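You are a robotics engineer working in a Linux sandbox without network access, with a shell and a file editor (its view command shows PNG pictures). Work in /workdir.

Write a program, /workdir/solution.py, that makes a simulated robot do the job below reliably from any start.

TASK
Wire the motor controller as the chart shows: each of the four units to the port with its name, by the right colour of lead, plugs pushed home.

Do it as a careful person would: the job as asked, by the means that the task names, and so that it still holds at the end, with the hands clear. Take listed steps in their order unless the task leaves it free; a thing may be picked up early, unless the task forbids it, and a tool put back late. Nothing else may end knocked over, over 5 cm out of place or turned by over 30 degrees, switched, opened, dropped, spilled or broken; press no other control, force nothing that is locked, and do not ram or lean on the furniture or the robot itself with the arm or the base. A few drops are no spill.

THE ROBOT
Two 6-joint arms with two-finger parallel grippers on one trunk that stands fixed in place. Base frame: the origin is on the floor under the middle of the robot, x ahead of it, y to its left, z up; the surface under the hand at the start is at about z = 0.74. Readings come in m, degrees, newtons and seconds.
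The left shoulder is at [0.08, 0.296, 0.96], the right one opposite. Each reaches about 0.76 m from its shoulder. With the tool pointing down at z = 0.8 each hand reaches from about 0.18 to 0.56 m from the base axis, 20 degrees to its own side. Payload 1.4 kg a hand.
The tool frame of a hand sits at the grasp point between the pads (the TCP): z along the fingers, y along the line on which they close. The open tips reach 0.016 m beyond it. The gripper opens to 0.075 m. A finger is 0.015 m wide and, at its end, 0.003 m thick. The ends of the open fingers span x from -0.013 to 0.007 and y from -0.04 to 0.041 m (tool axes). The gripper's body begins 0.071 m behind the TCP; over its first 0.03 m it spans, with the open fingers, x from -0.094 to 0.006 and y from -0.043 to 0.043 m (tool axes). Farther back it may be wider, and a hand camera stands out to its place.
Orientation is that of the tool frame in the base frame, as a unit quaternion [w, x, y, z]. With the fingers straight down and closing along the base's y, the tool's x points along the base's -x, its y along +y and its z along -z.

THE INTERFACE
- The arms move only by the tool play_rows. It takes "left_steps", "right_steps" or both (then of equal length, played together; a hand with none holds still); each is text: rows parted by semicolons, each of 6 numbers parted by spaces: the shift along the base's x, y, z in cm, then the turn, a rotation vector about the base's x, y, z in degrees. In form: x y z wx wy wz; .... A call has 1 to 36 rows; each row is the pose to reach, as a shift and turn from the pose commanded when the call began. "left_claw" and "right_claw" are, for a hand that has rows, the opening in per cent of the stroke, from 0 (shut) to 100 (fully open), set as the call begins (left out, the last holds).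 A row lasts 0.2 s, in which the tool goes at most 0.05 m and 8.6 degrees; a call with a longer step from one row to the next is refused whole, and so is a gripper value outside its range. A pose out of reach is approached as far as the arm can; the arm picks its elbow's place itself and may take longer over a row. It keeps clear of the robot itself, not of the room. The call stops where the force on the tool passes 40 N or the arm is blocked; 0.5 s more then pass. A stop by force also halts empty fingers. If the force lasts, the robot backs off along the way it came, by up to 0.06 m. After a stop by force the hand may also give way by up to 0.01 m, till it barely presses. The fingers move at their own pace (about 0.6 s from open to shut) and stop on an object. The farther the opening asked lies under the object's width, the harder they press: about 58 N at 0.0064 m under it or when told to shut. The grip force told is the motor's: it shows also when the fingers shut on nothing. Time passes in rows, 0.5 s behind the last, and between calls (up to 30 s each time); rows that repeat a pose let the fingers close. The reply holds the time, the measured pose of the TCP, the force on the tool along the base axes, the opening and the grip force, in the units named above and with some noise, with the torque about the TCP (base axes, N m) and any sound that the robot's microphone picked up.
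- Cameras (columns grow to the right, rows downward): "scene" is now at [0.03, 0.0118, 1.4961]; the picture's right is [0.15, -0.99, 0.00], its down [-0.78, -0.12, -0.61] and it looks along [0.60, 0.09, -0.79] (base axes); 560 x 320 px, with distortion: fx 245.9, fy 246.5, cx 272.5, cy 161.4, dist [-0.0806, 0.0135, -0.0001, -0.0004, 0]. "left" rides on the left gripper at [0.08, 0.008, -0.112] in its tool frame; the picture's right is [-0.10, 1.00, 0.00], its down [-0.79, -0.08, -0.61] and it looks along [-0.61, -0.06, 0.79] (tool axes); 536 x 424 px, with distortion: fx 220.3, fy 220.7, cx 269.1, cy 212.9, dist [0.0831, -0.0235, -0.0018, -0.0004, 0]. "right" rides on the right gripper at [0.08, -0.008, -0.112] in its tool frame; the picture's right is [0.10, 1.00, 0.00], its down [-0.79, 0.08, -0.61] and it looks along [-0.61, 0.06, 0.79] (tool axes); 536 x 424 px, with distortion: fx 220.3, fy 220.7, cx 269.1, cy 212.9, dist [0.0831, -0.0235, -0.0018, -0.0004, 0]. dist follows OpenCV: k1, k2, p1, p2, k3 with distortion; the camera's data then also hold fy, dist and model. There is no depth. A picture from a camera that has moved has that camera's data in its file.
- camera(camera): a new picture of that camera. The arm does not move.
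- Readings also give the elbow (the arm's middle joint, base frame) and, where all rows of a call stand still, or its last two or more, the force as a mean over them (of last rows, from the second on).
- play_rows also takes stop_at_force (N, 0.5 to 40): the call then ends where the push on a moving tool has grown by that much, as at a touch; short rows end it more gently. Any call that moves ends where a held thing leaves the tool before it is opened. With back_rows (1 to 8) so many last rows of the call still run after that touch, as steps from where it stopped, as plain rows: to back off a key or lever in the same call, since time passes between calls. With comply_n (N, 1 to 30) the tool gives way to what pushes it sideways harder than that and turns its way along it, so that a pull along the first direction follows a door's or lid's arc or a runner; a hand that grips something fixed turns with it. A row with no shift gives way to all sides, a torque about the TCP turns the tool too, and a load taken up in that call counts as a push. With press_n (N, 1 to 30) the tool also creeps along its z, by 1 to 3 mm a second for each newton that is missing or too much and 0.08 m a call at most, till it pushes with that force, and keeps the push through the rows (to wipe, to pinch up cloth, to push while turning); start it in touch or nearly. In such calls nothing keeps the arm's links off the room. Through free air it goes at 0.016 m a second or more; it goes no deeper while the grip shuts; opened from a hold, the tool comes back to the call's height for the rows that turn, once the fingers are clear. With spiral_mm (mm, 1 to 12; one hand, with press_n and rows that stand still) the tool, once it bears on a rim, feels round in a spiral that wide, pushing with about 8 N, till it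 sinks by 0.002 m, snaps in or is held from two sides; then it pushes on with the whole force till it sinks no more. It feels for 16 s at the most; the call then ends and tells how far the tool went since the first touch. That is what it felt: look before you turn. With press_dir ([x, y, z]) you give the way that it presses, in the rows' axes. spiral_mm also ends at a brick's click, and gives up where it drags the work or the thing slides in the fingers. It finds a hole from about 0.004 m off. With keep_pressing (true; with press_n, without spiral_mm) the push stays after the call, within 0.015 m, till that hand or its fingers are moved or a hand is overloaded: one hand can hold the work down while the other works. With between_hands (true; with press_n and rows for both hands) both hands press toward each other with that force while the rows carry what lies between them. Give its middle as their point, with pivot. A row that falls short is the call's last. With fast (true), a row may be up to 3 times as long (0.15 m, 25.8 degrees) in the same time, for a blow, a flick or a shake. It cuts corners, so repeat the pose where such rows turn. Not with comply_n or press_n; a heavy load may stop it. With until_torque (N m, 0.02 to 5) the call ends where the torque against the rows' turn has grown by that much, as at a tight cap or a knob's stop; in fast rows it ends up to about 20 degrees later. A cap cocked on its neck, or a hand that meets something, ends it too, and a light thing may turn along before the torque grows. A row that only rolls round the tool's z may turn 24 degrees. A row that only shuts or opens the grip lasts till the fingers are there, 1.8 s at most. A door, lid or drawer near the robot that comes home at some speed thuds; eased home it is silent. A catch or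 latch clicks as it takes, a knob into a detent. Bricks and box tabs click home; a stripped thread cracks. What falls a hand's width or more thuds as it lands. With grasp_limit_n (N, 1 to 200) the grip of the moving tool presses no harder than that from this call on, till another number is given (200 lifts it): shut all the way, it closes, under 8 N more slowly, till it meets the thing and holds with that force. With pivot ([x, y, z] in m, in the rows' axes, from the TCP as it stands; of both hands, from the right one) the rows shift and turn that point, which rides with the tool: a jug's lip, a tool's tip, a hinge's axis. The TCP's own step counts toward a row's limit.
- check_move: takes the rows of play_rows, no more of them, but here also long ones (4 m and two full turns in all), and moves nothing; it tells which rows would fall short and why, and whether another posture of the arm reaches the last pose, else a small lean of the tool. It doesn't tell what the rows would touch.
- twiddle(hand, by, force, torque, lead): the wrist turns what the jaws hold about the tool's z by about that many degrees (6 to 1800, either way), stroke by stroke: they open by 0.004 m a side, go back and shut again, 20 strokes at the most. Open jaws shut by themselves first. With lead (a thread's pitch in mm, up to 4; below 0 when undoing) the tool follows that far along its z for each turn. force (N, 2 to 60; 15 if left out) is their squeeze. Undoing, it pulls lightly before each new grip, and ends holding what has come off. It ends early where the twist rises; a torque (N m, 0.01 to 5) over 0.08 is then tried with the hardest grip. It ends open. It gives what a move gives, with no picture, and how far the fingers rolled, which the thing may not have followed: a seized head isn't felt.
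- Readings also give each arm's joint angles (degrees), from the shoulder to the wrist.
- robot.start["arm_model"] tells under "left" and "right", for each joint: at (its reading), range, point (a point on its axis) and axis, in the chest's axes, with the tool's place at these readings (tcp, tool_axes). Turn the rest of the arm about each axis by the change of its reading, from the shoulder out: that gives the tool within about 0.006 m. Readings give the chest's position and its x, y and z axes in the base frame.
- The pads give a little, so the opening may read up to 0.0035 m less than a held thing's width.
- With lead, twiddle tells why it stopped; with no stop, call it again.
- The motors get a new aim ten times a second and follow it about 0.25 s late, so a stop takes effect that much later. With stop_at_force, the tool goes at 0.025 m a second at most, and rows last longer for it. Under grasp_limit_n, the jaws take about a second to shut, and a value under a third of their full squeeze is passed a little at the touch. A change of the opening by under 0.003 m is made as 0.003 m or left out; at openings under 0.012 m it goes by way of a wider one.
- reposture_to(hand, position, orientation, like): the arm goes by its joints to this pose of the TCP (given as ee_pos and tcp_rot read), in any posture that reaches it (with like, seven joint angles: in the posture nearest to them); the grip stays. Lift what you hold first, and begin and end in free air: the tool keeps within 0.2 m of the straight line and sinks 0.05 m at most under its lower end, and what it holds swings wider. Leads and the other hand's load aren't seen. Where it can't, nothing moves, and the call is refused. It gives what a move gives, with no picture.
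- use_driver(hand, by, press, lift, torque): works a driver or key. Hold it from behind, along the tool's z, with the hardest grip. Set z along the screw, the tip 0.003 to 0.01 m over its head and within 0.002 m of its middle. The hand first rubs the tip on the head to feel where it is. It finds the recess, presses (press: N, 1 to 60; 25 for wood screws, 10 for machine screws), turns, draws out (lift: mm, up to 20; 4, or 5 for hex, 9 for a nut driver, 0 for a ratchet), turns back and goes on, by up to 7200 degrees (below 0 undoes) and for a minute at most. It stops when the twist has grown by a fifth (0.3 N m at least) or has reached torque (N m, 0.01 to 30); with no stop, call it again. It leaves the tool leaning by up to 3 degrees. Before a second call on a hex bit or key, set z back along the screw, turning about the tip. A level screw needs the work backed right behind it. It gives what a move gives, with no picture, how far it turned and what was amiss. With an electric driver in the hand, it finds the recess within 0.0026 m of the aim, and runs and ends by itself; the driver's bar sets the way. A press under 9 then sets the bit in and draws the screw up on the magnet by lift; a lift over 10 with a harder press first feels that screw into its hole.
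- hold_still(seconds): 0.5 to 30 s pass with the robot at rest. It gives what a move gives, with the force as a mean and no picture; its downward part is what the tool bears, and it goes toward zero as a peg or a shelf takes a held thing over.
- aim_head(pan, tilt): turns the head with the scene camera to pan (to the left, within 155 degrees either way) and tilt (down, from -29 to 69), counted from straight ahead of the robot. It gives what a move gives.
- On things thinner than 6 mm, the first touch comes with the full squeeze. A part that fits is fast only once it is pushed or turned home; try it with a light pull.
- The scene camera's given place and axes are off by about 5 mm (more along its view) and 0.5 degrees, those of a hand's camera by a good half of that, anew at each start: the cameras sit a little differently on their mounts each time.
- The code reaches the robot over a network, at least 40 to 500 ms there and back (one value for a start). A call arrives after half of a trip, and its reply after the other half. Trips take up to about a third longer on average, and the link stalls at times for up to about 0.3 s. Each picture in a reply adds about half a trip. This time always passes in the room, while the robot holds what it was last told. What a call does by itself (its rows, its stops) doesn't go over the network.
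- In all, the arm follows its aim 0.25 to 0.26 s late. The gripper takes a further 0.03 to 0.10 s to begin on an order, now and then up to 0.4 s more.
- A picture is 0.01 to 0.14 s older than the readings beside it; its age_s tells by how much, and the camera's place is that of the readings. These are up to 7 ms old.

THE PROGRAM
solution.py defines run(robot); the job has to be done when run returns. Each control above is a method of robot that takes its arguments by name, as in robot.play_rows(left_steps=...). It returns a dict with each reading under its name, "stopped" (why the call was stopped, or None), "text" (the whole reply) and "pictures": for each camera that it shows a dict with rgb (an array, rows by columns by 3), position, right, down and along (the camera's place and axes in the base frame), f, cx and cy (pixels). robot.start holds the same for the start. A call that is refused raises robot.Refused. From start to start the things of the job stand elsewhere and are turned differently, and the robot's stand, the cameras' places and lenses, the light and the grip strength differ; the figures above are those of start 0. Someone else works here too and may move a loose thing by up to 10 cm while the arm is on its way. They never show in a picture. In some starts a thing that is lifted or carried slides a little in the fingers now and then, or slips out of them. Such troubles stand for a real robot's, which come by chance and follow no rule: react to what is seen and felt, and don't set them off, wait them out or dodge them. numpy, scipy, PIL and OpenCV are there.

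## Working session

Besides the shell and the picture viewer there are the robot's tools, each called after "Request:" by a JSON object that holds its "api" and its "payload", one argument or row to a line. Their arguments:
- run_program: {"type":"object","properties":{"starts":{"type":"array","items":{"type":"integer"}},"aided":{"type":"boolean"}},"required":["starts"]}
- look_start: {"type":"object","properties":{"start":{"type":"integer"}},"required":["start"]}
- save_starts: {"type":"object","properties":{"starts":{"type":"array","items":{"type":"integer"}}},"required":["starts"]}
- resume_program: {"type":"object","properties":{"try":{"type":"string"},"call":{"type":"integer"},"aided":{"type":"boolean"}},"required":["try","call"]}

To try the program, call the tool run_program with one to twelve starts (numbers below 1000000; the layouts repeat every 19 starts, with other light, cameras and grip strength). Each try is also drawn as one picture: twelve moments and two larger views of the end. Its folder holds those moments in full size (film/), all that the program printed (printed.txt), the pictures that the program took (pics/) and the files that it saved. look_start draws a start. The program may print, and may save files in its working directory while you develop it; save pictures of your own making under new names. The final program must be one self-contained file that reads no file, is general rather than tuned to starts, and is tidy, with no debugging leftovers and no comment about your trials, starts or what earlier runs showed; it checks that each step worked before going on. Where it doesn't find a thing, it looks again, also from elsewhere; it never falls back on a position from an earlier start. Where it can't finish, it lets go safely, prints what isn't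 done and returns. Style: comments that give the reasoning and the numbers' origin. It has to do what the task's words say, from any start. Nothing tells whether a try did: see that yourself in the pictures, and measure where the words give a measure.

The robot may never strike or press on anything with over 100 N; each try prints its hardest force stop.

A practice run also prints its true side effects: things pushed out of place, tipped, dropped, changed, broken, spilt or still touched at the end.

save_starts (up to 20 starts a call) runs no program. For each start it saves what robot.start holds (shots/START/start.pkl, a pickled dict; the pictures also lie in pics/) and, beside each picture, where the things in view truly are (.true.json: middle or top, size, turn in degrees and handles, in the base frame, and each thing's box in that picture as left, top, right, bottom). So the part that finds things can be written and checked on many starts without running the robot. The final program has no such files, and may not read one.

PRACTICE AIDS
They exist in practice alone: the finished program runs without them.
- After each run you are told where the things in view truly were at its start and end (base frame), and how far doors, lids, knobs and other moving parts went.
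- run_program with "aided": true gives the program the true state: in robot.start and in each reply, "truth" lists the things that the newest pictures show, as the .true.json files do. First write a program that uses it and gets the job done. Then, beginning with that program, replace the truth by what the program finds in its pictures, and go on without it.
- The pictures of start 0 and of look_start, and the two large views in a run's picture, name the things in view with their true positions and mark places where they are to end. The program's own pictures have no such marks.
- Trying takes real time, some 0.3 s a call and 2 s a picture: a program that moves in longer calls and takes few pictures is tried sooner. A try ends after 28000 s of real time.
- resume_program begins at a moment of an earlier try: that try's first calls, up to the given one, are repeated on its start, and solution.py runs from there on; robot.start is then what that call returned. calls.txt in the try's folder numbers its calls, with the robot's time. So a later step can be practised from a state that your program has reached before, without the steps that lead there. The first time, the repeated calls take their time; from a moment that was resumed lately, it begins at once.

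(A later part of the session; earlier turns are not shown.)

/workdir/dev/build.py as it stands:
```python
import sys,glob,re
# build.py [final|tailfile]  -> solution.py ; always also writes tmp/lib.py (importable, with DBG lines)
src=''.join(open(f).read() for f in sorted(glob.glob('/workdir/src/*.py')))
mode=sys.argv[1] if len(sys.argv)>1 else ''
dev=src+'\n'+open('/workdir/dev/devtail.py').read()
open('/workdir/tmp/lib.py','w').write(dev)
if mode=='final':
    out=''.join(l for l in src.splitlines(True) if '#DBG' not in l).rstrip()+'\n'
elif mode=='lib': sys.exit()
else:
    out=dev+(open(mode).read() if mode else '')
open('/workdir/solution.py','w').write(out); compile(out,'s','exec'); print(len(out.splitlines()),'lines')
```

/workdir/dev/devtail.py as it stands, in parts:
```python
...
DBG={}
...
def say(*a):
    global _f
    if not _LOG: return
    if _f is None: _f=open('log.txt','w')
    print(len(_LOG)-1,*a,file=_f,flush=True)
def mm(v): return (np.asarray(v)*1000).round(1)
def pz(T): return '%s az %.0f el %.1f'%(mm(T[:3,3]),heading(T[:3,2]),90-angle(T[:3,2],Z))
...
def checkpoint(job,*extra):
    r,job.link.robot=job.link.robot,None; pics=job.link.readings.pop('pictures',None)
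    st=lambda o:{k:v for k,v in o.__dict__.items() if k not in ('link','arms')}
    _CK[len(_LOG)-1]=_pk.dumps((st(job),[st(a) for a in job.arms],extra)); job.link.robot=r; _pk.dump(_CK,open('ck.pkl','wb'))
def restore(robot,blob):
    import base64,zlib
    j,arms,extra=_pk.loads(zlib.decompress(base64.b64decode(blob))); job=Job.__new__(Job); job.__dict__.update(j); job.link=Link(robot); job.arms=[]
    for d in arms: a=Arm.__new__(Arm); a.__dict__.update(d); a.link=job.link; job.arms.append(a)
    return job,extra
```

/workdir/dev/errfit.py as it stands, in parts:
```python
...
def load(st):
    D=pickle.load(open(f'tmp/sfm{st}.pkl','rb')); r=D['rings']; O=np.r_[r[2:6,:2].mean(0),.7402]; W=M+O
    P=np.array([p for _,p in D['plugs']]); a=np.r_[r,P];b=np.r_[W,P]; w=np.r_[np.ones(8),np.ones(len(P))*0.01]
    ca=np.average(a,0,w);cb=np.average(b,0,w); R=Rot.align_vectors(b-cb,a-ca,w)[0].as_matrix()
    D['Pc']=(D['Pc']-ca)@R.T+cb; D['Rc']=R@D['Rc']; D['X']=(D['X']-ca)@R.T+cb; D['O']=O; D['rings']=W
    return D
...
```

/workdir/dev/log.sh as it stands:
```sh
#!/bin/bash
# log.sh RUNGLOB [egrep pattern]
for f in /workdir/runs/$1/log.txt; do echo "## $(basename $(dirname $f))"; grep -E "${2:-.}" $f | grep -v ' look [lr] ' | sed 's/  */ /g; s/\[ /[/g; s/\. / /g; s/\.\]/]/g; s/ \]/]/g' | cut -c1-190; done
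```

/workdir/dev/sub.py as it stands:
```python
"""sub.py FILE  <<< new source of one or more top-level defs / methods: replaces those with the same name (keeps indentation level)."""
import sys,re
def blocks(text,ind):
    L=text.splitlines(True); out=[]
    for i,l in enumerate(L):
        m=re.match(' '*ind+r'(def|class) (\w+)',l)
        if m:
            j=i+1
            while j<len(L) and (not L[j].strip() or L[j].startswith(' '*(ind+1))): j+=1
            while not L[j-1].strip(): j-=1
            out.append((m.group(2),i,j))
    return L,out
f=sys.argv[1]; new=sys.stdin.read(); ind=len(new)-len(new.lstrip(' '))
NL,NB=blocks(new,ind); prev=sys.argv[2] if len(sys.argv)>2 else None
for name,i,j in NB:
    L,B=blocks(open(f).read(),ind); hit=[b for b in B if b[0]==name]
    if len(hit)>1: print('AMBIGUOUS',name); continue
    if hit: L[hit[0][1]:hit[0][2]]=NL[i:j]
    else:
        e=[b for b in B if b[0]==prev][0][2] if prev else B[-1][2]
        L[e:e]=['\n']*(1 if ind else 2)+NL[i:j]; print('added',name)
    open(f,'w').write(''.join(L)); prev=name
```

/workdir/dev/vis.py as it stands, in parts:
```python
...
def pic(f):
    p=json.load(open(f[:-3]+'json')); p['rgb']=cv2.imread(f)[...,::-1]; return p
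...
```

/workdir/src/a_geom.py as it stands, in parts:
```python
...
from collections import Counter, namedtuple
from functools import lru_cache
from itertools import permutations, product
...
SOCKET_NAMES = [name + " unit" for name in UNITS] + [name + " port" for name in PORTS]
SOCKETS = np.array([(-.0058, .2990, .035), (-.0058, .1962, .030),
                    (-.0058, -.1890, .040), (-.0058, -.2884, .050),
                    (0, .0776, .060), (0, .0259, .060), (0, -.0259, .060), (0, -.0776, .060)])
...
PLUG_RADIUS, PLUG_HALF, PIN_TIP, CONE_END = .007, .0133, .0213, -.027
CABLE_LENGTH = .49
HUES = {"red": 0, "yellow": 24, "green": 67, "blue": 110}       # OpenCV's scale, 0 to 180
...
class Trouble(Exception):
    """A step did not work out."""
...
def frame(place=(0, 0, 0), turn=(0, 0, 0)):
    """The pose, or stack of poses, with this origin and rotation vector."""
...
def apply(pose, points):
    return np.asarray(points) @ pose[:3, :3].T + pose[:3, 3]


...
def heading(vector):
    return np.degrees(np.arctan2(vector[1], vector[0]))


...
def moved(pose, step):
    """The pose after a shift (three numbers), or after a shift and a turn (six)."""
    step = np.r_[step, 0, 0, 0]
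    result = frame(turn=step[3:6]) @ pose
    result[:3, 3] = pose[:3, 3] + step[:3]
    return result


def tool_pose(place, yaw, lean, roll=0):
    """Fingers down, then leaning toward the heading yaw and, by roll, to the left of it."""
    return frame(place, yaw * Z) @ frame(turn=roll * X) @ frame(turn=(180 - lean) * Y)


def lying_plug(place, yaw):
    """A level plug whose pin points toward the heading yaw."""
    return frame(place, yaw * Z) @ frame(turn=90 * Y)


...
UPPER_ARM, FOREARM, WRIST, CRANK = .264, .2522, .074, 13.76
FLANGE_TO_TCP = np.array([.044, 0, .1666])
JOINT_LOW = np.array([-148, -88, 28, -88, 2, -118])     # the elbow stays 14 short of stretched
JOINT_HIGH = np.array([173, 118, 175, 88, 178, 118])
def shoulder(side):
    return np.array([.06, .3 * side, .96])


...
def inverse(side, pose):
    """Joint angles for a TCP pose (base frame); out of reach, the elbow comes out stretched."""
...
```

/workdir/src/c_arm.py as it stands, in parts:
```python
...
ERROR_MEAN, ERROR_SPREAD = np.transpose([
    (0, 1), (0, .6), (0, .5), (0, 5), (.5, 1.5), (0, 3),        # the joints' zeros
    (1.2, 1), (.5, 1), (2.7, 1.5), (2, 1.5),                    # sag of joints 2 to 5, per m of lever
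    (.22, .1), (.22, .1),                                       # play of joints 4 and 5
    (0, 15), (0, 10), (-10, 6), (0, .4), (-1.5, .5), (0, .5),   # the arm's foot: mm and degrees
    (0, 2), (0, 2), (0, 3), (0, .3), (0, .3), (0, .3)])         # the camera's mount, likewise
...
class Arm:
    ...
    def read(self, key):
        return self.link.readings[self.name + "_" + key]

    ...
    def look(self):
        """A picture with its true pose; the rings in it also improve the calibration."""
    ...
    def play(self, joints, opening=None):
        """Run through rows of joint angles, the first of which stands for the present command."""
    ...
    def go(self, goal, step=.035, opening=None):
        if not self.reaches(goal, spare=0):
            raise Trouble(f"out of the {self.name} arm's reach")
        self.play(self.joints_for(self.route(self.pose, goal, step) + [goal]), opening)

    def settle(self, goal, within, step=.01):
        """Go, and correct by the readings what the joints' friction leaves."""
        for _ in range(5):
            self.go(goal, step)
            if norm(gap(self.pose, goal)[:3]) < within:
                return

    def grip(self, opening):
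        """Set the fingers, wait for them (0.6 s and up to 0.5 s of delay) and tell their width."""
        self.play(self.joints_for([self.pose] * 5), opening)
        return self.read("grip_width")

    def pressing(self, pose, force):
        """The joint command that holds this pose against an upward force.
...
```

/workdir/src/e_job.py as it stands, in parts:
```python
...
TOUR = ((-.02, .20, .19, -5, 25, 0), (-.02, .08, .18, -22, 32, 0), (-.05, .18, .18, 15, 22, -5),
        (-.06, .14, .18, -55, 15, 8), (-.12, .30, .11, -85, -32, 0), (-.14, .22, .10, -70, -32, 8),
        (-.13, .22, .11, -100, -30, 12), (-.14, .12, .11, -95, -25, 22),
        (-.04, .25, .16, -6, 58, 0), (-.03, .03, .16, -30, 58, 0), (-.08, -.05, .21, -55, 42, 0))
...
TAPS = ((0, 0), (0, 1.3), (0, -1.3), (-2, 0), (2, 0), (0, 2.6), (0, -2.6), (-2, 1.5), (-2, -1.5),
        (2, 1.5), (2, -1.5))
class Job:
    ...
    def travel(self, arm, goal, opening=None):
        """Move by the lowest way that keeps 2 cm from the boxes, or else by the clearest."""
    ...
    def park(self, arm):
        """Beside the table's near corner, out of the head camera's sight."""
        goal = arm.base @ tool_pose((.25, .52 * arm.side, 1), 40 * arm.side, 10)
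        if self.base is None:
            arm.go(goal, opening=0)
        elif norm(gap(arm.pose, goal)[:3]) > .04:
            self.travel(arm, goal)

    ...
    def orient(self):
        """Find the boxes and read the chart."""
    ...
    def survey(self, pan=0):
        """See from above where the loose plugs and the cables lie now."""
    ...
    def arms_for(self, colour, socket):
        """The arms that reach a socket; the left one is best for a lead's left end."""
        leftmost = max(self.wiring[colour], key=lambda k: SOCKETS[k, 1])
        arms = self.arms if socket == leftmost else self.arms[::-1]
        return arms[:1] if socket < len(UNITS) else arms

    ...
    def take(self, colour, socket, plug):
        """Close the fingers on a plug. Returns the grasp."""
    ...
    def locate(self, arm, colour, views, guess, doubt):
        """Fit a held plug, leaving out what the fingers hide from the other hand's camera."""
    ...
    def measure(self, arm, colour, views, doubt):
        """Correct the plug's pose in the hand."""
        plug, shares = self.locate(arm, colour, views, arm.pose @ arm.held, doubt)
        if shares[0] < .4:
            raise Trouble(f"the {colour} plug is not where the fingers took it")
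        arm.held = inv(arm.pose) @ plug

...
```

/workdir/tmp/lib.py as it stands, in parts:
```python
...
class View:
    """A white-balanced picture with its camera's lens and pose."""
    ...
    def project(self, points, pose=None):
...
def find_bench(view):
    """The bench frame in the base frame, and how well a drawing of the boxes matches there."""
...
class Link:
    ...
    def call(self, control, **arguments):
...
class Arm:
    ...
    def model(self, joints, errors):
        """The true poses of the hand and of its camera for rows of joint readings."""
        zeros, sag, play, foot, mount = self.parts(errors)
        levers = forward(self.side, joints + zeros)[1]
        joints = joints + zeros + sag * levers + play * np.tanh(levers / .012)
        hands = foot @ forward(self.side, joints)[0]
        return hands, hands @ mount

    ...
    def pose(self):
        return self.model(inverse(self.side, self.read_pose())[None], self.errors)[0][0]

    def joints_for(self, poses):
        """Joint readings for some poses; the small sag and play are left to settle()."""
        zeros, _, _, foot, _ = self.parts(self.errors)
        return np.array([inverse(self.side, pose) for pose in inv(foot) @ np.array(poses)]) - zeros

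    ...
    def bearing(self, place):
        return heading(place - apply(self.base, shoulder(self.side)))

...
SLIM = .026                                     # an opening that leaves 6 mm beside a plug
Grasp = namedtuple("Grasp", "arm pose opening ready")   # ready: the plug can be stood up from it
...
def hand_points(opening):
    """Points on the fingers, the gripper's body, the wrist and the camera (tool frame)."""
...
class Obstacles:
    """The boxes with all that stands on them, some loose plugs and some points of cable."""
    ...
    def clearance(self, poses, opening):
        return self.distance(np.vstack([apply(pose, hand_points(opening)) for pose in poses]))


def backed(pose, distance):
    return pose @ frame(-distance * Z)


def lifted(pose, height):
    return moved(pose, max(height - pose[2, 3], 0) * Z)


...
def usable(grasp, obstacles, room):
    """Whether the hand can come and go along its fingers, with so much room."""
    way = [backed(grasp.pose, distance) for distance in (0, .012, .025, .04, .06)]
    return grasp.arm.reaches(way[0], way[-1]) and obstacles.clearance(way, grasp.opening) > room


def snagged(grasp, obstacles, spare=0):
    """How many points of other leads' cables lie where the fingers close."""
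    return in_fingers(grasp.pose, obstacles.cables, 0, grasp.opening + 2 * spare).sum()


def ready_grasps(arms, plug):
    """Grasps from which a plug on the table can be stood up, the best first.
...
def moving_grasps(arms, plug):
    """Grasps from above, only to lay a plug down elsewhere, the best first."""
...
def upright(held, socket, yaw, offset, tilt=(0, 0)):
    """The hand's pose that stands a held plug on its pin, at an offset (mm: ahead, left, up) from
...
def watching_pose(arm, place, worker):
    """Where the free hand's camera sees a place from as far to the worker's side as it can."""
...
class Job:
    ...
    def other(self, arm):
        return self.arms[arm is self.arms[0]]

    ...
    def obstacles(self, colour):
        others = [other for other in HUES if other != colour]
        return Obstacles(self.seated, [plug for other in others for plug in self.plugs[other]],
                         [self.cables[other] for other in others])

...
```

```bash
cd /workdir/dev && cat > t_mod3.py <<'E'
from vis import *
D=pickle.load(open('/workdir/tmp/sight.pkl','rb'))
def stretch(side,pose):
    flange = apply(pose, -FLANGE_TO_TCP) - shoulder(side); sw=np.arctan2(flange[1],flange[0]); ah=np.array([np.cos(sw),np.sin(sw),0]); z=pose[:3,2]
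    p=np.arctan2(z@ah,z[2]); return np.hypot(flange@ah-.02-WRIST*np.sin(p),flange[2]-WRIST*np.cos(p))-UPPER_ARM-FOREARM
for key,(v,S) in D.items():
    a=v.arm; J=np.array([s[1] for s in S]); H,C=a.model(J,a.errors)
    print(key,[(s[0],float(mm(stretch(a.side,inv(a.base)@h))),round(float(max(norm(v.project(SOCKETS[k],c)[0]-p) for k,p in s[2].items())),1)) for s,h,c in zip(S,H,C) if s[3]])
E
python t_mod3.py
```

```text
('016_start1', 'left') [(108, -29.5, 0.5), (138, -101.4, 0.7), (302, -21.1, 0.8)]
('016_start1', 'right') [(77, -74.6, 0.2), (170, -10.5, 0.3), (203, -27.5, 0.6), (233, -95.9, 1.1), (264, -12.0, 0.9)]
('016_start2', 'left') [(115, -32.1, 0.4), (217, -30.3, 0.8), (323, -93.7, 0.6)]
('016_start2', 'right') [(78, -121.5, 0.2), (354, -2.2, 11.4)]
('016_start8', 'left') [(112, 11.6, 13.7), (201, -7.7, 1.0), (249, -61.6, 0.8), (414, 11.3, 7.7), (442, 8.6, 5.5), (541, 13.9, 11.3), (619, 13.5, 10.5)]
('016_start8', 'right') [(79, -101.6, 0.3), (278, -40.0, 0.6), (311, -24.7, 1.1), (384, -44.9, 1.0)]
```

```bash
cd /workdir && for r in runs/00[5-9]* runs/01[0-5]*; do echo $r $(ls $r/pics | wc -l) $(ls $r | tr '\n' ' '); done; dev/log.sh 015_start2 'tap|PUSH' | head -20; dev/log.sh 016_start1 'tap|PUSH|=='
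```

```text
runs/005_start0 40 calls.txt film film.png log.pkl log.txt pics printed.txt solution.py
runs/006_start2 8 calls.txt film film.png log.pkl log.txt pics printed.txt solution.py
runs/007_start0 38 calls.txt film film.png log.pkl log.txt pics printed.txt solution.py
runs/008_start0 108 calls.txt film film.png log.pkl log.txt pics printed.txt solution.py
runs/008_start2 108 calls.txt film film.png log.pkl log.txt pics printed.txt solution.py
runs/008_start26 108 calls.txt film film.png log.pkl log.txt pics printed.txt solution.py
runs/008_start3 108 calls.txt film film.png log.pkl log.txt pics printed.txt solution.py
runs/008_start8 108 calls.txt film film.png log.pkl log.txt pics printed.txt solution.py
runs/009_start0 0 calls.txt film film.png log.txt printed.txt solution.py
runs/010_start2 80 calls.txt film film.png fits.pkl log.pkl log.txt pics printed.txt solution.py views.pkl
runs/011_start2 0 calls.txt film film.png log.pkl log.txt printed.txt solution.py views.pkl
runs/012_start2 30 calls.txt film film.png log.pkl log.txt pics printed.txt solution.py views.pkl
runs/013_start2 30 calls.txt film film.png log.pkl log.txt pics printed.txt solution.py views.pkl
runs/014_start2 16 calls.txt film film.png log.pkl log.txt pics printed.txt solution.py views.pkl
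runs/015_start2 66 calls.txt film film.png log.pkl log.txt pics printed.txt solution.py views.pkl
## 015_start2
## 016_start1
60 == green WHEEL port
81 tap 0 0 [0 -0.1 2] [-1.5 0.2 -5.4] sunk 3.1
83 PUSH 1 [-7.7 1.5 -17] [2 1 15]
92 == green WHEEL unit
112 tap 0 0 [0.5 0.5 2.4] [-2.6 2 -5.8] sunk 3.5
114 PUSH 1 [-8.1 1.2 -15.5] [5 -0 12]
123 == yellow LAMP port
145 tap 0 0 [0.3 0.1 2.5] [-1.2 -0.3 -6.6] sunk 3.1
147 PUSH 1 [-5.4 1.5 -15.9] [5 1 12]
156 == yellow LAMP unit
177 tap 0 0 [0 0 1.6] [-2 0.4 -5.8] sunk 3.5
179 PUSH 1 [-7.8 -0.1 -15.9] [5 1 13]
188 == blue KEYS unit
207 tap 0 0 [0.7 -0.6 2.5] [-1.9 -0.7 -5.8] sunk 3.6
209 PUSH 1 [-7.5 -0.2 -15.9] [6 1 9]
218 == blue KEYS port
238 tap 0 0 [0.2 0.5 2.8] [-1.8 0.1 -5.3] sunk 2.5
241 PUSH 2 [-9.2 0.1 -18.8] [7 0 15]
250 == red PEDAL port
270 tap 0 0 [0.1 -0.1 2.2] [-2.1 0.5 -4.7] sunk 2.1
275 tap 0 1.3 [-0.2 1.2 2.7] [-1.8 1.2 -5.1] sunk 3.0
278 PUSH 2 [-7.8 2.5 -15.7] [12 -0 9]
287 == red PEDAL unit
309 tap 0 0 [-0.2 0.3 1.5] [-2.6 0.3 -5.5] sunk 2.9
312 PUSH 2 [-8.5 0.5 -16.3] [7 1 12]ls: cannot access 'runs/009_start0/pics': No such file or directory
ls: cannot access 'runs/011_start2/pics': No such file or directory
```

```bash
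cd /workdir && dev/log.sh 015_start2 | head -14; ls runs/015_start2/pics/*.png | xargs -n1 basename | tr '\n' ' ';  ls runs/012_start2/pics/*.png | xargs -n1 basename | tr '\n' ' '; ls runs/010_start2/pics/*.png | xargs -n1 basename | tr '\n' ' '
```

```text
## 015_start2
7 trial 0 0 0 0 [0.3 -0.1 2.3] ([1, -1, 10], 0)
9 down [-1.9 0 -3.4] ([0, 0, 6], 0)
11 spiral [-1.3 -0.3 -5.8] ([1, -1, 4], 0)
12 push 10 [-3.4 0.5 -8.3] [5 0 6]
13 push 14 [-4.3 1.2 -12.3] [1 -0 12]
14 ! play_rows None snap
14 push 18 [-7.4 1.5 -18.5] [10 -1 8]
15 end ([1, -1, -1], 1)
16 rest [0 -0.9 -8.7] [-3 -0 -1]
21 ! play_rows None pop
21 out at -18 [44.8 -1.9 71.5]
25 trial 2 0 0 0 [2.1 -0.1 3.4] ([4, -1, 12], 2)
27 down [-0.6 -1.3 -3.5] ([2, 0, 7], 3)
127_left.png 133_left.png 136_left.png 138_left.png 143_left.png 154_left.png 157_left.png 159_left.png 164_left.png 177_left.png 179_left.png 182_left.png 189_left.png 197_left.png 199_left.png 202_left.png 208_left.png 220_left.png 222_left.png 225_left.png 232_left.png 243_left.png 245_left.png 248_left.png 253_left.png 263_left.png 265_left.png 267_left.png 272_left.png 283_left.png 285_left.png 288_left.png 294_left.png 127_left.png 129_left.png 131_left.png 133_left.png 136_left.png 138_left.png 140_left.png 142_left.png 144_left.png 147_left.png 149_left.png 151_left.png 153_left.png 155_left.png 157_left.png 000_left.png 000_right.png 000_scene.png 005_scene.png 007_left.png 010_left.png 012_left.png 015_left.png 017_left.png 020_left.png 022_left.png 025_left.png 027_left.png 030_left.png 032_left.png 035_left.png 037_left.png 040_left.png 042_left.png 046_right.png 049_right.png 051_right.png 054_right.png 056_right.png 059_right.png 064_right.png 066_right.png 069_right.png 071_right.png 074_right.png 076_right.png 080_scene.png 084_left.png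 091_left.png 105_left.png 106_right.png 110_left.png 111_right.png 116_left.png 117_right.png 
```

```bash
cd /workdir/dev && cat >> vis.py <<'E'
def job_at(run,call):
    """The job as it was at the last checkpoint <= call, with the readings of that call."""
    import base64,zlib
    C=pickle.load(open(run+'/ck.pkl','rb')); L=pickle.load(open(run+'/log.pkl','rb')); R={}
    for x in L[:call+1]: R.update(x[2])
    class Rb: start=R; Refused=KeyError
    return restore(Rb,base64.b64encode(zlib.compress(C[max(k for k in C if k<=call)])))
E
cat > t_lay.py <<'E'
from vis import *
job,ex=job_at('/workdir/runs/016_start2',363); arm=job.arms[0]; print(ex,pz(arm.held)); ob=job.obstacles('yellow')
for x,y,yaw in ((-.2,.1,95),(-.2,.2,95),(-.14,.2,95),(-.14,.3,95),(-.14,.3,115),(-.14,.2,115)):
    spot=lying_plug((x,y,.008),yaw); goal=spot@inv(arm.held)
    print(x,y,yaw,pz(goal),arm.joints_for([goal]).round(),usable(Grasp(arm,goal,SLIM,False),ob,.008),[usable(next(ready_grasps([arm],spot@frame(turn=t*X))),ob,.015) for t in (-12,12)])
print(job.seated,job.wiring)
E
python t_lay.py
```

```text
('yellow', 0, 'left', np.float64(-5.216999923062688)) [ 0.6 -0.1 10.2] az 0 el 32.2
-0.2 0.1 95 [-199.4   94.1   16.3] az 95 el -57.8 [[ 50.  75.  50.  87. 104. -30.]] False [np.False_, np.False_]
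-0.2 0.2 95 [-199.4  194.1   16.3] az 95 el -57.8 [[ 41.  58.  87.  65. 108. -39.]] False [np.False_, np.False_]
-0.14 0.2 95 [-139.4  194.1   16.3] az 95 el -57.8 [[ 36.  66.  68.  73. 111. -44.]] False [np.False_, np.True_]
-0.14 0.3 95 [-139.4  294.1   16.3] az 95 el -57.8 [[ 24.  55.  91.  56. 115. -56.]] True [np.False_, np.False_]
-0.14 0.3 115 [-137.4  294.7   16.3] az 115 el -57.8 [[ 21.  64.  74.  72. 109. -39.]] False [np.False_, np.False_]
-0.14 0.2 115 [-137.4  194.7   16.3] az 115 el -57.8 [[ 32.  77.  47.  89. 104. -29.]] False [np.False_, np.False_]
{2, 5, 6} {'yellow': (0, 5), 'blue': (1, 7), 'green': (2, 6), 'red': (3, 4)}
```

```bash
cd /workdir && python - <<'E'
import re
p='src/a_geom.py'; s=open(p).read()
s=s.replace("JOINT_LOW = np.array([-148, -88, 28, -88, 2, -118])     # the elbow stays 14 short of stretched","JOINT_LOW = np.array([-148, -88, 35, -88, 2, -118])     # 8 mm short of full stretch")
open(p,'w').write(s)
E
python dev/sub.py src/c_arm.py <<'E'
    def reaches(self, *poses, spare=3):
        """Whether some poses are in reach, both as they will be read and as they truly are."""
        true = [inverse(self.side, pose) for pose in inv(self.base) @ np.array(poses)]
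        joints = np.r_[self.joints_for(poses), true]
        return np.all((joints > JOINT_LOW + spare) & (joints < JOINT_HIGH - spare))
E
python dev/build.py lib; cat dev/t_scene.py; cd dev; cat > t_bench.py <<'E'
from vis import *
B={}
for s in range(19):
    v=View(pic(glob.glob('/workdir/shots/%d/pics/*scene.png'%s)[0])); b,sc=find_bench(v); B[s]=b; print(s,b[:2,3].round(3),heading(b[:,0]).round(1),round(sc,2),end=' | ')
pickle.dump(B,open('/workdir/tmp/bench.pkl','wb'))
E
python t_bench.py
```

```text
import sys,glob,pickle,time,json; sys.path.insert(0,'tmp')
from lib import *
def pic(f):
    p=json.load(open(f[:-3]+'json')); p['rgb']=cv2.imread(f)[...,::-1]; return p
if __name__=='__main__':
  for f in sys.argv[1:]:
    v=View(pic(f)); t=time.time(); B,s=find_bench(v); v.pose=inv(B)@v.pose; w=read_chart(v)
    print(f[:22],B[:2,3],'%.1f %.2f'%(heading(B[:,0]),s),DBG['chart'],'%.1f s'%(time.time()-t))
    print('   ',[(c[0],*(B@p)[:3,3].round(3).tolist(),round(heading(p[:3,2]))) for c in HUES for p in find_plugs(v,c)],'%.1f s'%(time.time()-t))
0 [0.452 0.04 ] 13.0 0.52 | 1 [0.546 0.234] -10.5 0.58 | 2 [0.519 0.132] -4.0 0.61 | 3 [0.533 0.141] -1.0 0.52 | 4 [0.456 0.037] 16.0 0.56 | 5 [0.546 0.123] -11.0 0.57 | 6 [0.535 0.123] -1.0 0.62 | 7 [0.557 0.192] -15.0 0.58 | 8 [0.539 0.174] -1.0 0.57 | 9 [0.508 0.129] 2.0 0.59 | 10 [0.489 0.129] 2.5 0.6 | 11 [0.524 0.14 ] -11.0 0.53 | 12 [0.534 0.077] -13.0 0.61 | 13 [0.459 0.043] 17.0 0.6 | 14 [0.521 0.138] -9.5 0.57 | 15 [0.531 0.122] -6.0 0.59 | 16 [0.546 0.223] -5.0 0.58 | 17 [0.534 0.128] -5.0 0.59 | 18 [0.51  0.154] -8.5 0.56 | 
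```

```bash
cd /workdir/dev; cat > t_bench.py <<'E'
from vis import *
for s in range(19):
    T=[]
    for f in glob.glob('/workdir/shots/%d/**/*.true.json'%s,recursive=True):
        j=json.load(open(f)); T+=j if isinstance(j,list) else j.get('things',[])
    print(s,{t['name']:(t['centre'][:2],t.get('yaw')) for t in T if 'plug' not in t['name'] and 'lead' not in t['name']})
E
python t_bench.py; grep -h bench /workdir/runs/*/log.txt
```

```text
0 {}
1 {'wiring chart': ([0.753, 0.136], -90.0)}
2 {}
3 {}
4 {}
5 {}
6 {}
7 {}
8 {}
9 {}
10 {}
11 {}
12 {}
13 {}
14 {}
15 {}
16 {}
17 {}
18 {}
4 bench [ 0.5307 -0.0327  0.74  ] 1.0 0.7737883
4 bench [0.5355 0.0617 0.74  ] 0.5 0.78572613
4 bench [ 0.5307 -0.0327  0.74  ] 1.0 0.7703736
4 bench [ 0.539  -0.0017  0.74  ] -0.5 0.7678197
```

```bash
cd /workdir/dev; cat > t_watch.py <<'E'
from vis import *
job,ex=job_at('/workdir/runs/016_start2',363); held=job.arms[0].held
for bx,by,j4 in product((.53,.56),(-.07,0,.07),(-1,1)):
    out=[]
    for a in job.arms:
        a.base=inv(frame((bx,by,.74))); a.errors=np.zeros(24); a.errors[3]=j4; a.errors[12]=j4*25/15
    for k,w in ((0,0),(1,0),(2,1),(3,1),(4,0),(7,1)):
        arm=job.arms[w]; over=upright(held,k,arm.bearing(SOCKETS[k]),(0,0,35)); h=job.other(arm)
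        try:
            p=watching_pose(h,SOCKETS[k]+.03*Z,over); e=SOCKETS[k]-(p@h.mount)[:3,3]; out.append('%d:%.2f/%d'%(k,norm(e[:2]),abs(heading(e)-heading(over[:3,2]))+.5))
        except Trouble: out.append('%d:NONE   '%k)
    print(bx,by,j4,*out)
E
python t_watch.py
```

```text
0.53 -0.07 -1 0:0.27/75 1:0.21/85 2:0.30/75 3:0.38/65 4:0.21/85 7:0.24/85
0.53 -0.07 1 0:0.24/75 1:0.21/85 2:0.27/75 3:0.34/65 4:0.21/85 7:0.21/85
0.53 0 -1 0:0.34/75 1:0.24/85 2:0.24/85 3:0.34/75 4:0.21/85 7:0.21/85
0.53 0 1 0:0.30/75 1:0.21/85 2:0.21/85 3:0.30/75 4:0.21/85 7:0.21/85
0.53 0.07 -1 0:0.38/65 1:0.30/75 2:0.21/85 3:0.27/85 4:0.24/85 7:0.21/85
0.53 0.07 1 0:0.34/65 1:0.27/75 2:0.21/85 3:0.24/85 4:0.21/85 7:0.21/85
0.56 -0.07 -1 0:0.27/75 1:0.21/85 2:0.34/75 3:0.38/55 4:0.18/85 7:0.24/75
0.56 -0.07 1 0:0.27/75 1:0.18/85 2:0.30/75 3:0.38/65 4:0.18/85 7:0.21/75
0.56 0 -1 0:0.38/75 1:0.27/85 2:0.27/85 3:0.38/75 4:0.21/85 7:0.21/85
0.56 0 1 0:0.34/75 1:0.24/85 2:0.24/85 3:0.34/75 4:0.18/85 7:0.21/85
0.56 0.07 -1 0:0.38/55 1:0.34/75 2:0.21/85 3:0.27/75 4:0.24/75 7:0.21/85
0.56 0.07 1 0:0.38/65 1:0.30/75 2:0.21/85 3:0.27/75 4:0.21/75 7:0.21/85
```

```bash
cd /workdir && python dev/sub.py src/e_job.py <<'E'
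    def choose_grasp(self, colour, socket, plug):
        obstacles = self.obstacles(colour)
        # A plug that has failed twice where it lies is first moved.
        if plug[2, 3] < 2 * PLUG_RADIUS and self.setbacks[socket] % 3 < 2:
            for grasp in ready_grasps(self.arms_for(colour, socket), plug):
                if snagged(grasp, obstacles) < 3 and usable(grasp, obstacles, .003):
                    return grasp
        nearest_first = sorted(self.arms, key=lambda arm: -arm.side * plug[1, 3])
        for grasp in moving_grasps(nearest_first, plug):
            if usable(grasp, obstacles, .002):
                return grasp
        raise Trouble(f"no room to take the {colour} plug")

    def clear_spot(self, arm, colour, socket):
        """The hand's pose that lays a held plug on the nearest spot where it can be taken well."""
        obstacles, plug = self.obstacles(colour), arm.pose @ arm.held
        taker = self.arms_for(colour, socket)[0]
        anchors = SOCKETS[list(self.seated & set(self.wiring[colour]))]
        cables = cKDTree(np.r_[obstacles.cables, [(9, 9, 9)]])

        def cost(spot):
            crowding = max(.03 - cables.query(apply(spot, np.outer((.01, -.01, -.03), Z)))[0].min(), 0)
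            return norm(spot[:3, 3] - plug[:3, 3]) + 10 * crowding

        spots = sorted((lying_plug(place, taker.side * yaw) for yaw in (95, 115, 75)
                        for place in product(np.arange(-.25, -.1, .015), np.arange(-.4, .41, .025),
                                             [PLUG_RADIUS + .001])
                        if np.all(norm(anchors - place, axis=1) < CABLE_LENGTH - .06)), key=cost)
        # The cable may turn the plug once it is free, so leeway for that is asked for first.
        for (room, turns), spot in product(((.015, (-12, 12)), (.006, (0,)), (0, ())), spots):
            goal = spot @ inv(arm.held)
            goal = moved(goal, max(.001 - apply(goal, hand_points(SLIM))[:, 2].min(), 0) * Z)
            retakes = (next(ready_grasps([taker], spot @ frame(turn=turn * X))) for turn in turns)
            if (usable(Grasp(arm, goal, SLIM, False), obstacles, .008)
                    and all(usable(grasp, obstacles, room) for grasp in retakes)):
                say('  lay', pz(spot), room) #DBG
                return goal
        raise Trouble(f"no clear spot for the {colour} plug")

    def lay_down(self, arm, colour, socket):
        goal = self.clear_spot(arm, colour, socket)
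        arm.back_off(.03)
        self.travel(arm, lifted(goal, .06))
        arm.go(lifted(goal, goal[2, 3] + .012), .02)
        arm.go(goal, .005)
        arm.grip(SLIM)
        arm.held = None
        arm.back_off(.06)

    def aim(self, arm, colour, socket):
        """Bring the plug upright over its socket and measure it there with both cameras.
        Returns the hand's yaw."""
        helper, obstacles = self.other(arm), Obstacles(self.seated)
        yaw = max(arm.bearing(SOCKETS[socket]) + np.array([0, -8, 8, -16, 16]), key=lambda yaw: min(
            .006, obstacles.clearance([upright(arm.held, socket, yaw, (0, 0, 0))], .022)))
        arm.back_off(.05)
        self.travel(arm, lifted(upright(arm.held, socket, yaw, (-100, 0, 0)), .125))
        over = upright(arm.held, socket, yaw, (0, 0, 35))
        arm.go(over, .02)
        self.travel(helper, watching_pose(helper, SOCKETS[socket] + .03 * Z, over), 0)
        say('  yaw', round(yaw), round(arm.bearing(SOCKETS[socket])), 'post', pz(helper.pose)); checkpoint(self, colour, socket, arm.name, yaw) #DBG
        views = [arm.look(), helper.look()]
        say('  ring', [(v.rings[socket] - v.project(SOCKETS[socket])[0]).round(1).tolist() if socket in v.rings else None for v in views]) #DBG
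        self.measure(arm, colour, views[:1], (.1, 2, 3, 1, .1))
        self.locate(arm, colour, views, arm.pose @ arm.held, (3, 2, 3, 1, .1)) #DBG
        return yaw

    def push_home(self, arm, colour, socket, yaw):
        """Tap lightly till the watching camera sees the pin sink, then push till it snaps."""
        def press(*rows):
            """Rows of (mm ahead, mm deep, newtons, two tilts)."""
            first = len(commands) - 1
            commands.extend(arm.pressing(upright(arm.held, socket, yaw, (x + ahead, y, -depth),
                                                 tilt or (0, 0)), force)
                            for ahead, depth, force, *tilt in rows)
            arm.play(commands[first:])

        off = lambda: mm(apply(frame(turn=-yaw * Z), apply(arm.pose @ arm.held, PIN_TIP * Z) - SOCKETS[socket])) #DBG
        snaps = self.link.sounds.count("snap")
        for x, y in TAPS:
            above = upright(arm.held, socket, yaw, (x, y, 2.5))
            arm.settle(above, .0008)
            o = off(); arm.look(); checkpoint(self, colour, socket, arm.name, yaw, x, y) #DBG
            commands = [arm.pressing(above, 0)]
            press((0, -1, 0), (0, .5, 1), (0, 2, 3), (-2, 3, 4), (1.5, 3, 4), (-1, 4, 6), (0, 5.5, 8),
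                  (0, 5.5, 8))
            arm.look() #DBG
            expected = upright(arm.held, socket, yaw, (x / 2, y / 2, -1.5)) @ arm.held
            plug, (share,) = self.locate(arm, colour, [self.other(arm).look()], expected,
                                         (2, .1, 4, .1, .1))
            sunk = SOCKETS[socket, 2] - apply(plug, PIN_TIP * Z)[2] if share > .4 else .0005
            read = SOCKETS[socket, 2] - apply(arm.pose @ arm.held, PIN_TIP * Z)[2]
            say('  tap', x, y, o, off(), 'sunk', mm(sunk)) #DBG
            if sunk + read > .0052 or self.link.sounds.count("snap") > snaps:
                break
            press((0, 4, 5), (0, 2, 2), (0, 0, 0), (0, -3, 0))
        else:
            raise Trouble(f"the {colour} plug does not find its socket")
        pushes = [[(0, 5 + .3 * f, f) for f in (force - 2, force, force)] for force in (13, 17, 20, 23)]
        pushes += [[(0, 14, 23)] * 2, [(0, 16, 23)] * 2]
        pushes += [[(0, 14, 23, size * np.sin(t), size * np.cos(t)) for t in np.arange(9) * np.pi / 4]
                   + [(0, 14, 23)] for size in (3, 6)]
        for k, rows in enumerate(pushes):
            press(*rows)
            if self.link.sounds.count("snap") > snaps:
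                break
        say('  PUSH', k, off(), (frame(turn=-yaw * Z)[:3, :3] @ arm.read('ft_force')).round()) #DBG
        press(*np.linspace(rows[-1], (0, 8, 0), 7)[1:])
        if self.link.sounds.count("snap") == snaps:
            raise Trouble(f"the {colour} plug does not snap in")

    def plug_in(self, colour, socket):
        for pan in (25, -25):
            if not self.plugs[colour]:
                self.survey(pan)
        if not self.plugs[colour]:
            raise Trouble(f"no loose {colour} plug in sight")
        side = self.arms_for(colour, socket)[0].side
        grasp = self.take(colour, socket, max(self.plugs[colour], key=lambda plug: side * plug[1, 3]))
        arm = grasp.arm
        if not grasp.ready:
            return self.lay_down(arm, colour, socket)
        yaw = self.aim(arm, colour, socket)
        snaps = self.link.sounds.count("snap")
        try:
            self.push_home(arm, colour, socket, yaw)
        except Trouble:
            if self.link.sounds.count("snap") == snaps:
                arm.go(upright(arm.held, socket, yaw, (0, 0, 20)), .005)
                raise
        self.seated.add(socket)
        held, arm.held = arm.held, None
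        arm.grip(.022)
        arm.go(upright(held, socket, yaw, (-30, 0, 0)), .01)
        arm.go(lifted(upright(held, socket, yaw, (-90, 0, 0)), .11), .02)
        arm.look() #DBG
        self.park(self.other(arm))

    def let_go(self, arm, colour, socket):
        """After trouble: lay down what is still held, or else open the hand and draw it back."""
        with suppress(Trouble):
            if arm.held is not None and arm.grip(0) > .002:
                self.park(self.other(arm))
                return self.lay_down(arm, colour, socket)
        with suppress(Trouble):
            if arm.held is not None or arm.pose[2, 3] < .1:
                arm.held = None
                arm.grip(SLIM)
                arm.back_off(.04)

    def next_socket(self):
        """Short leads first, as the long ones stretch across them, and of a lead's two ends the
        one that drags the other least. A socket that keeps failing waits for the others."""
        def order(step):
            colour, socket = step
            side = self.arms_for(colour, socket)[0].side
            far_end = min(self.plugs[colour], key=lambda plug: side * plug[1, 3], default=np.eye(4))
            return (self.setbacks[socket] // 4, np.ptp(SOCKETS[list(self.wiring[colour]), 1]),
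                    norm(far_end[:3, 3] - SOCKETS[socket]))

        return min(((colour, socket) for colour in HUES for socket in self.wiring[colour]
                    if socket not in self.seated and self.setbacks[socket] < PATIENCE),
                   key=order, default=(None, None))

    def work(self):
        while self.setbacks[None] < PATIENCE:
            if sum(self.setbacks.values()) >= DBG.get('turns', 99): return #DBG
            colour = socket = None
            try:
                if self.base is None:
                    self.orient()
                for arm in self.arms:
                    self.calibrate(arm)
                checkpoint(self) #DBG
                self.survey()
                colour, socket = self.next_socket()
                if socket is None:
                    break
                say('==', colour, SOCKET_NAMES[socket]) #DBG
                self.plug_in(colour, socket)
            except Trouble as trouble:
                say('TROUBLE', trouble) #DBG
                for arm in self.arms:
                    self.let_go(arm, colour, socket)
            self.setbacks[socket] += 1
        empty = [name for socket, name in enumerate(SOCKET_NAMES) if socket not in self.seated]
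        say('END', empty) #DBG
        print("Not plugged in: " + ", ".join(empty) if empty else "All eight plugs are home.")

    def calibrate(self, arm):
        """Look at the sockets from all round, if need be once more from farther back."""
        for nearer in (0, .04):
            if len(arm.sightings) >= 8:
                return
            for x, y, z, yaw, lean, roll in TOUR:
                goal = tool_pose((x - nearer, y * arm.side, z), yaw * arm.side, lean, roll * arm.side)
                if arm.reaches(goal):
                    self.travel(arm, goal)
                    arm.look()
            say('cal', arm.name, len(arm.sightings), (ERROR_MEAN + ERROR_SPREAD * arm.errors).round(1).tolist()) #DBG
            self.park(arm)
        if len(arm.sightings) < 8:
            raise Trouble(f"the {arm.name} camera does not find the sockets")
E
python dev/sub.py src/c_arm.py settle <<'E'
    def back_off(self, distance):
        """Draw back along the fingers, as far as the arm reaches."""
        for share in (1, .6, .3):
            if self.reaches(backed(self.pose, share * distance), spare=0):
                return self.go(backed(self.pose, share * distance), .012)
E
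python - <<'E'
p='/workdir/src/a_geom.py'; s=open(p).read()
s=s.replace("from functools","from contextlib import suppress\nfrom functools"); open(p,'w').write(s)
p='/workdir/src/e_job.py'; s=open(p).read()
import re
s=re.sub(r"TAPS = \(.*?\n\n", "TAPS = ((0, 0), (0, 1.3), (0, -1.3), (-2.5, 0), (2.5, 0), (0, 2.6), (0, -2.6))\nPATIENCE = 6                                    # turns that one socket is given\n\n", s, count=1, flags=re.S)
open(p,'w').write(s)
E
grep -n "def " src/e_job.py; python dev/build.py; cd dev; cat > t_lay.py <<'E'
from vis import *
import time
job,ex=job_at('/workdir/runs/016_start2',363); arm=job.arms[0]; t=time.time(); print(pz(job.clear_spot(arm,'yellow',0)),time.time()-t)
for bx,by,j4 in product((.53,.56),(-.07,0,.07),(-1,1)):
    a=arm; a.base=inv(frame((bx,by,.74))); a.errors=np.zeros(24); a.errors[3]=j4; a.errors[12]=j4*25/15
    print(bx,by,j4,[int(a.reaches(tool_pose(t[:3],*t[3:]))) for t in TOUR])
E
python t_lay.py
```

```text
added clear_spot
added back_off
15:    def __init__(self, robot):
25:    def other(self, arm):
28:    def travel(self, arm, goal, opening=None):
41:    def park(self, arm):
49:    def head_view(self, pan=0, tilt=56):
54:    def orient(self):
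71:    def calibrate(self, arm):
86:    def survey(self, pan=0):
98:    def look_closer(self, arm, colour, plug):
117:    def obstacles(self, colour):
123:    def arms_for(self, colour, socket):
129:    def choose_grasp(self, colour, socket, plug):
142:    def clear_spot(self, arm, colour, socket):
149:        def cost(spot):
168:    def take(self, colour, socket, plug):
206:    def lay_down(self, arm, colour, socket):
217:    def aim(self, arm, colour, socket):
235:    def locate(self, arm, colour, views, guess, doubt):
239:        def hidden(view, places):
249:    def measure(self, arm, colour, views, doubt):
256:    def push_home(self, arm, colour, socket, yaw):
258:        def press(*rows):
300:    def plug_in(self, colour, socket):
327:    def let_go(self, arm, colour, socket):
339:    def next_socket(self):
342:        def order(step):
353:    def work(self):
379:def run(robot):
1192 lines
[-116.4  269.2   16.3] az 75 el -57.8 0.0718238353729248
0.53 -0.07 -1 [1, 1, 1, 1, 1, 0, 1, 1, 1, 1, 1]
0.53 -0.07 1 [1, 1, 1, 1, 1, 1, 1, 1, 1, 1, 1]
0.53 0 -1 [1, 1, 1, 1, 1, 1, 1, 1, 1, 1, 1]
0.53 0 1 [1, 1, 1, 1, 1, 1, 1, 1, 1, 1, 1]
0.53 0.07 -1 [1, 1, 1, 1, 1, 1, 1, 1, 1, 1, 1]
0.53 0.07 1 [1, 1, 1, 1, 1, 1, 1, 1, 1, 1, 1]
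0.56 -0.07 -1 [1, 0, 1, 0, 1, 0, 1, 1, 1, 1, 0]
0.56 -0.07 1 [1, 1, 1, 1, 1, 0, 1, 1, 1, 1, 1]
0.56 0 -1 [1, 1, 1, 1, 1, 0, 1, 1, 1, 1, 1]
0.56 0 1 [1, 1, 1, 1, 1, 1, 1, 1, 1, 1, 1]
0.56 0.07 -1 [1, 1, 1, 1, 1, 1, 1, 1, 1, 1, 1]
0.56 0.07 1 [1, 1, 1, 1, 1, 1, 1, 1, 1, 1, 1]
```

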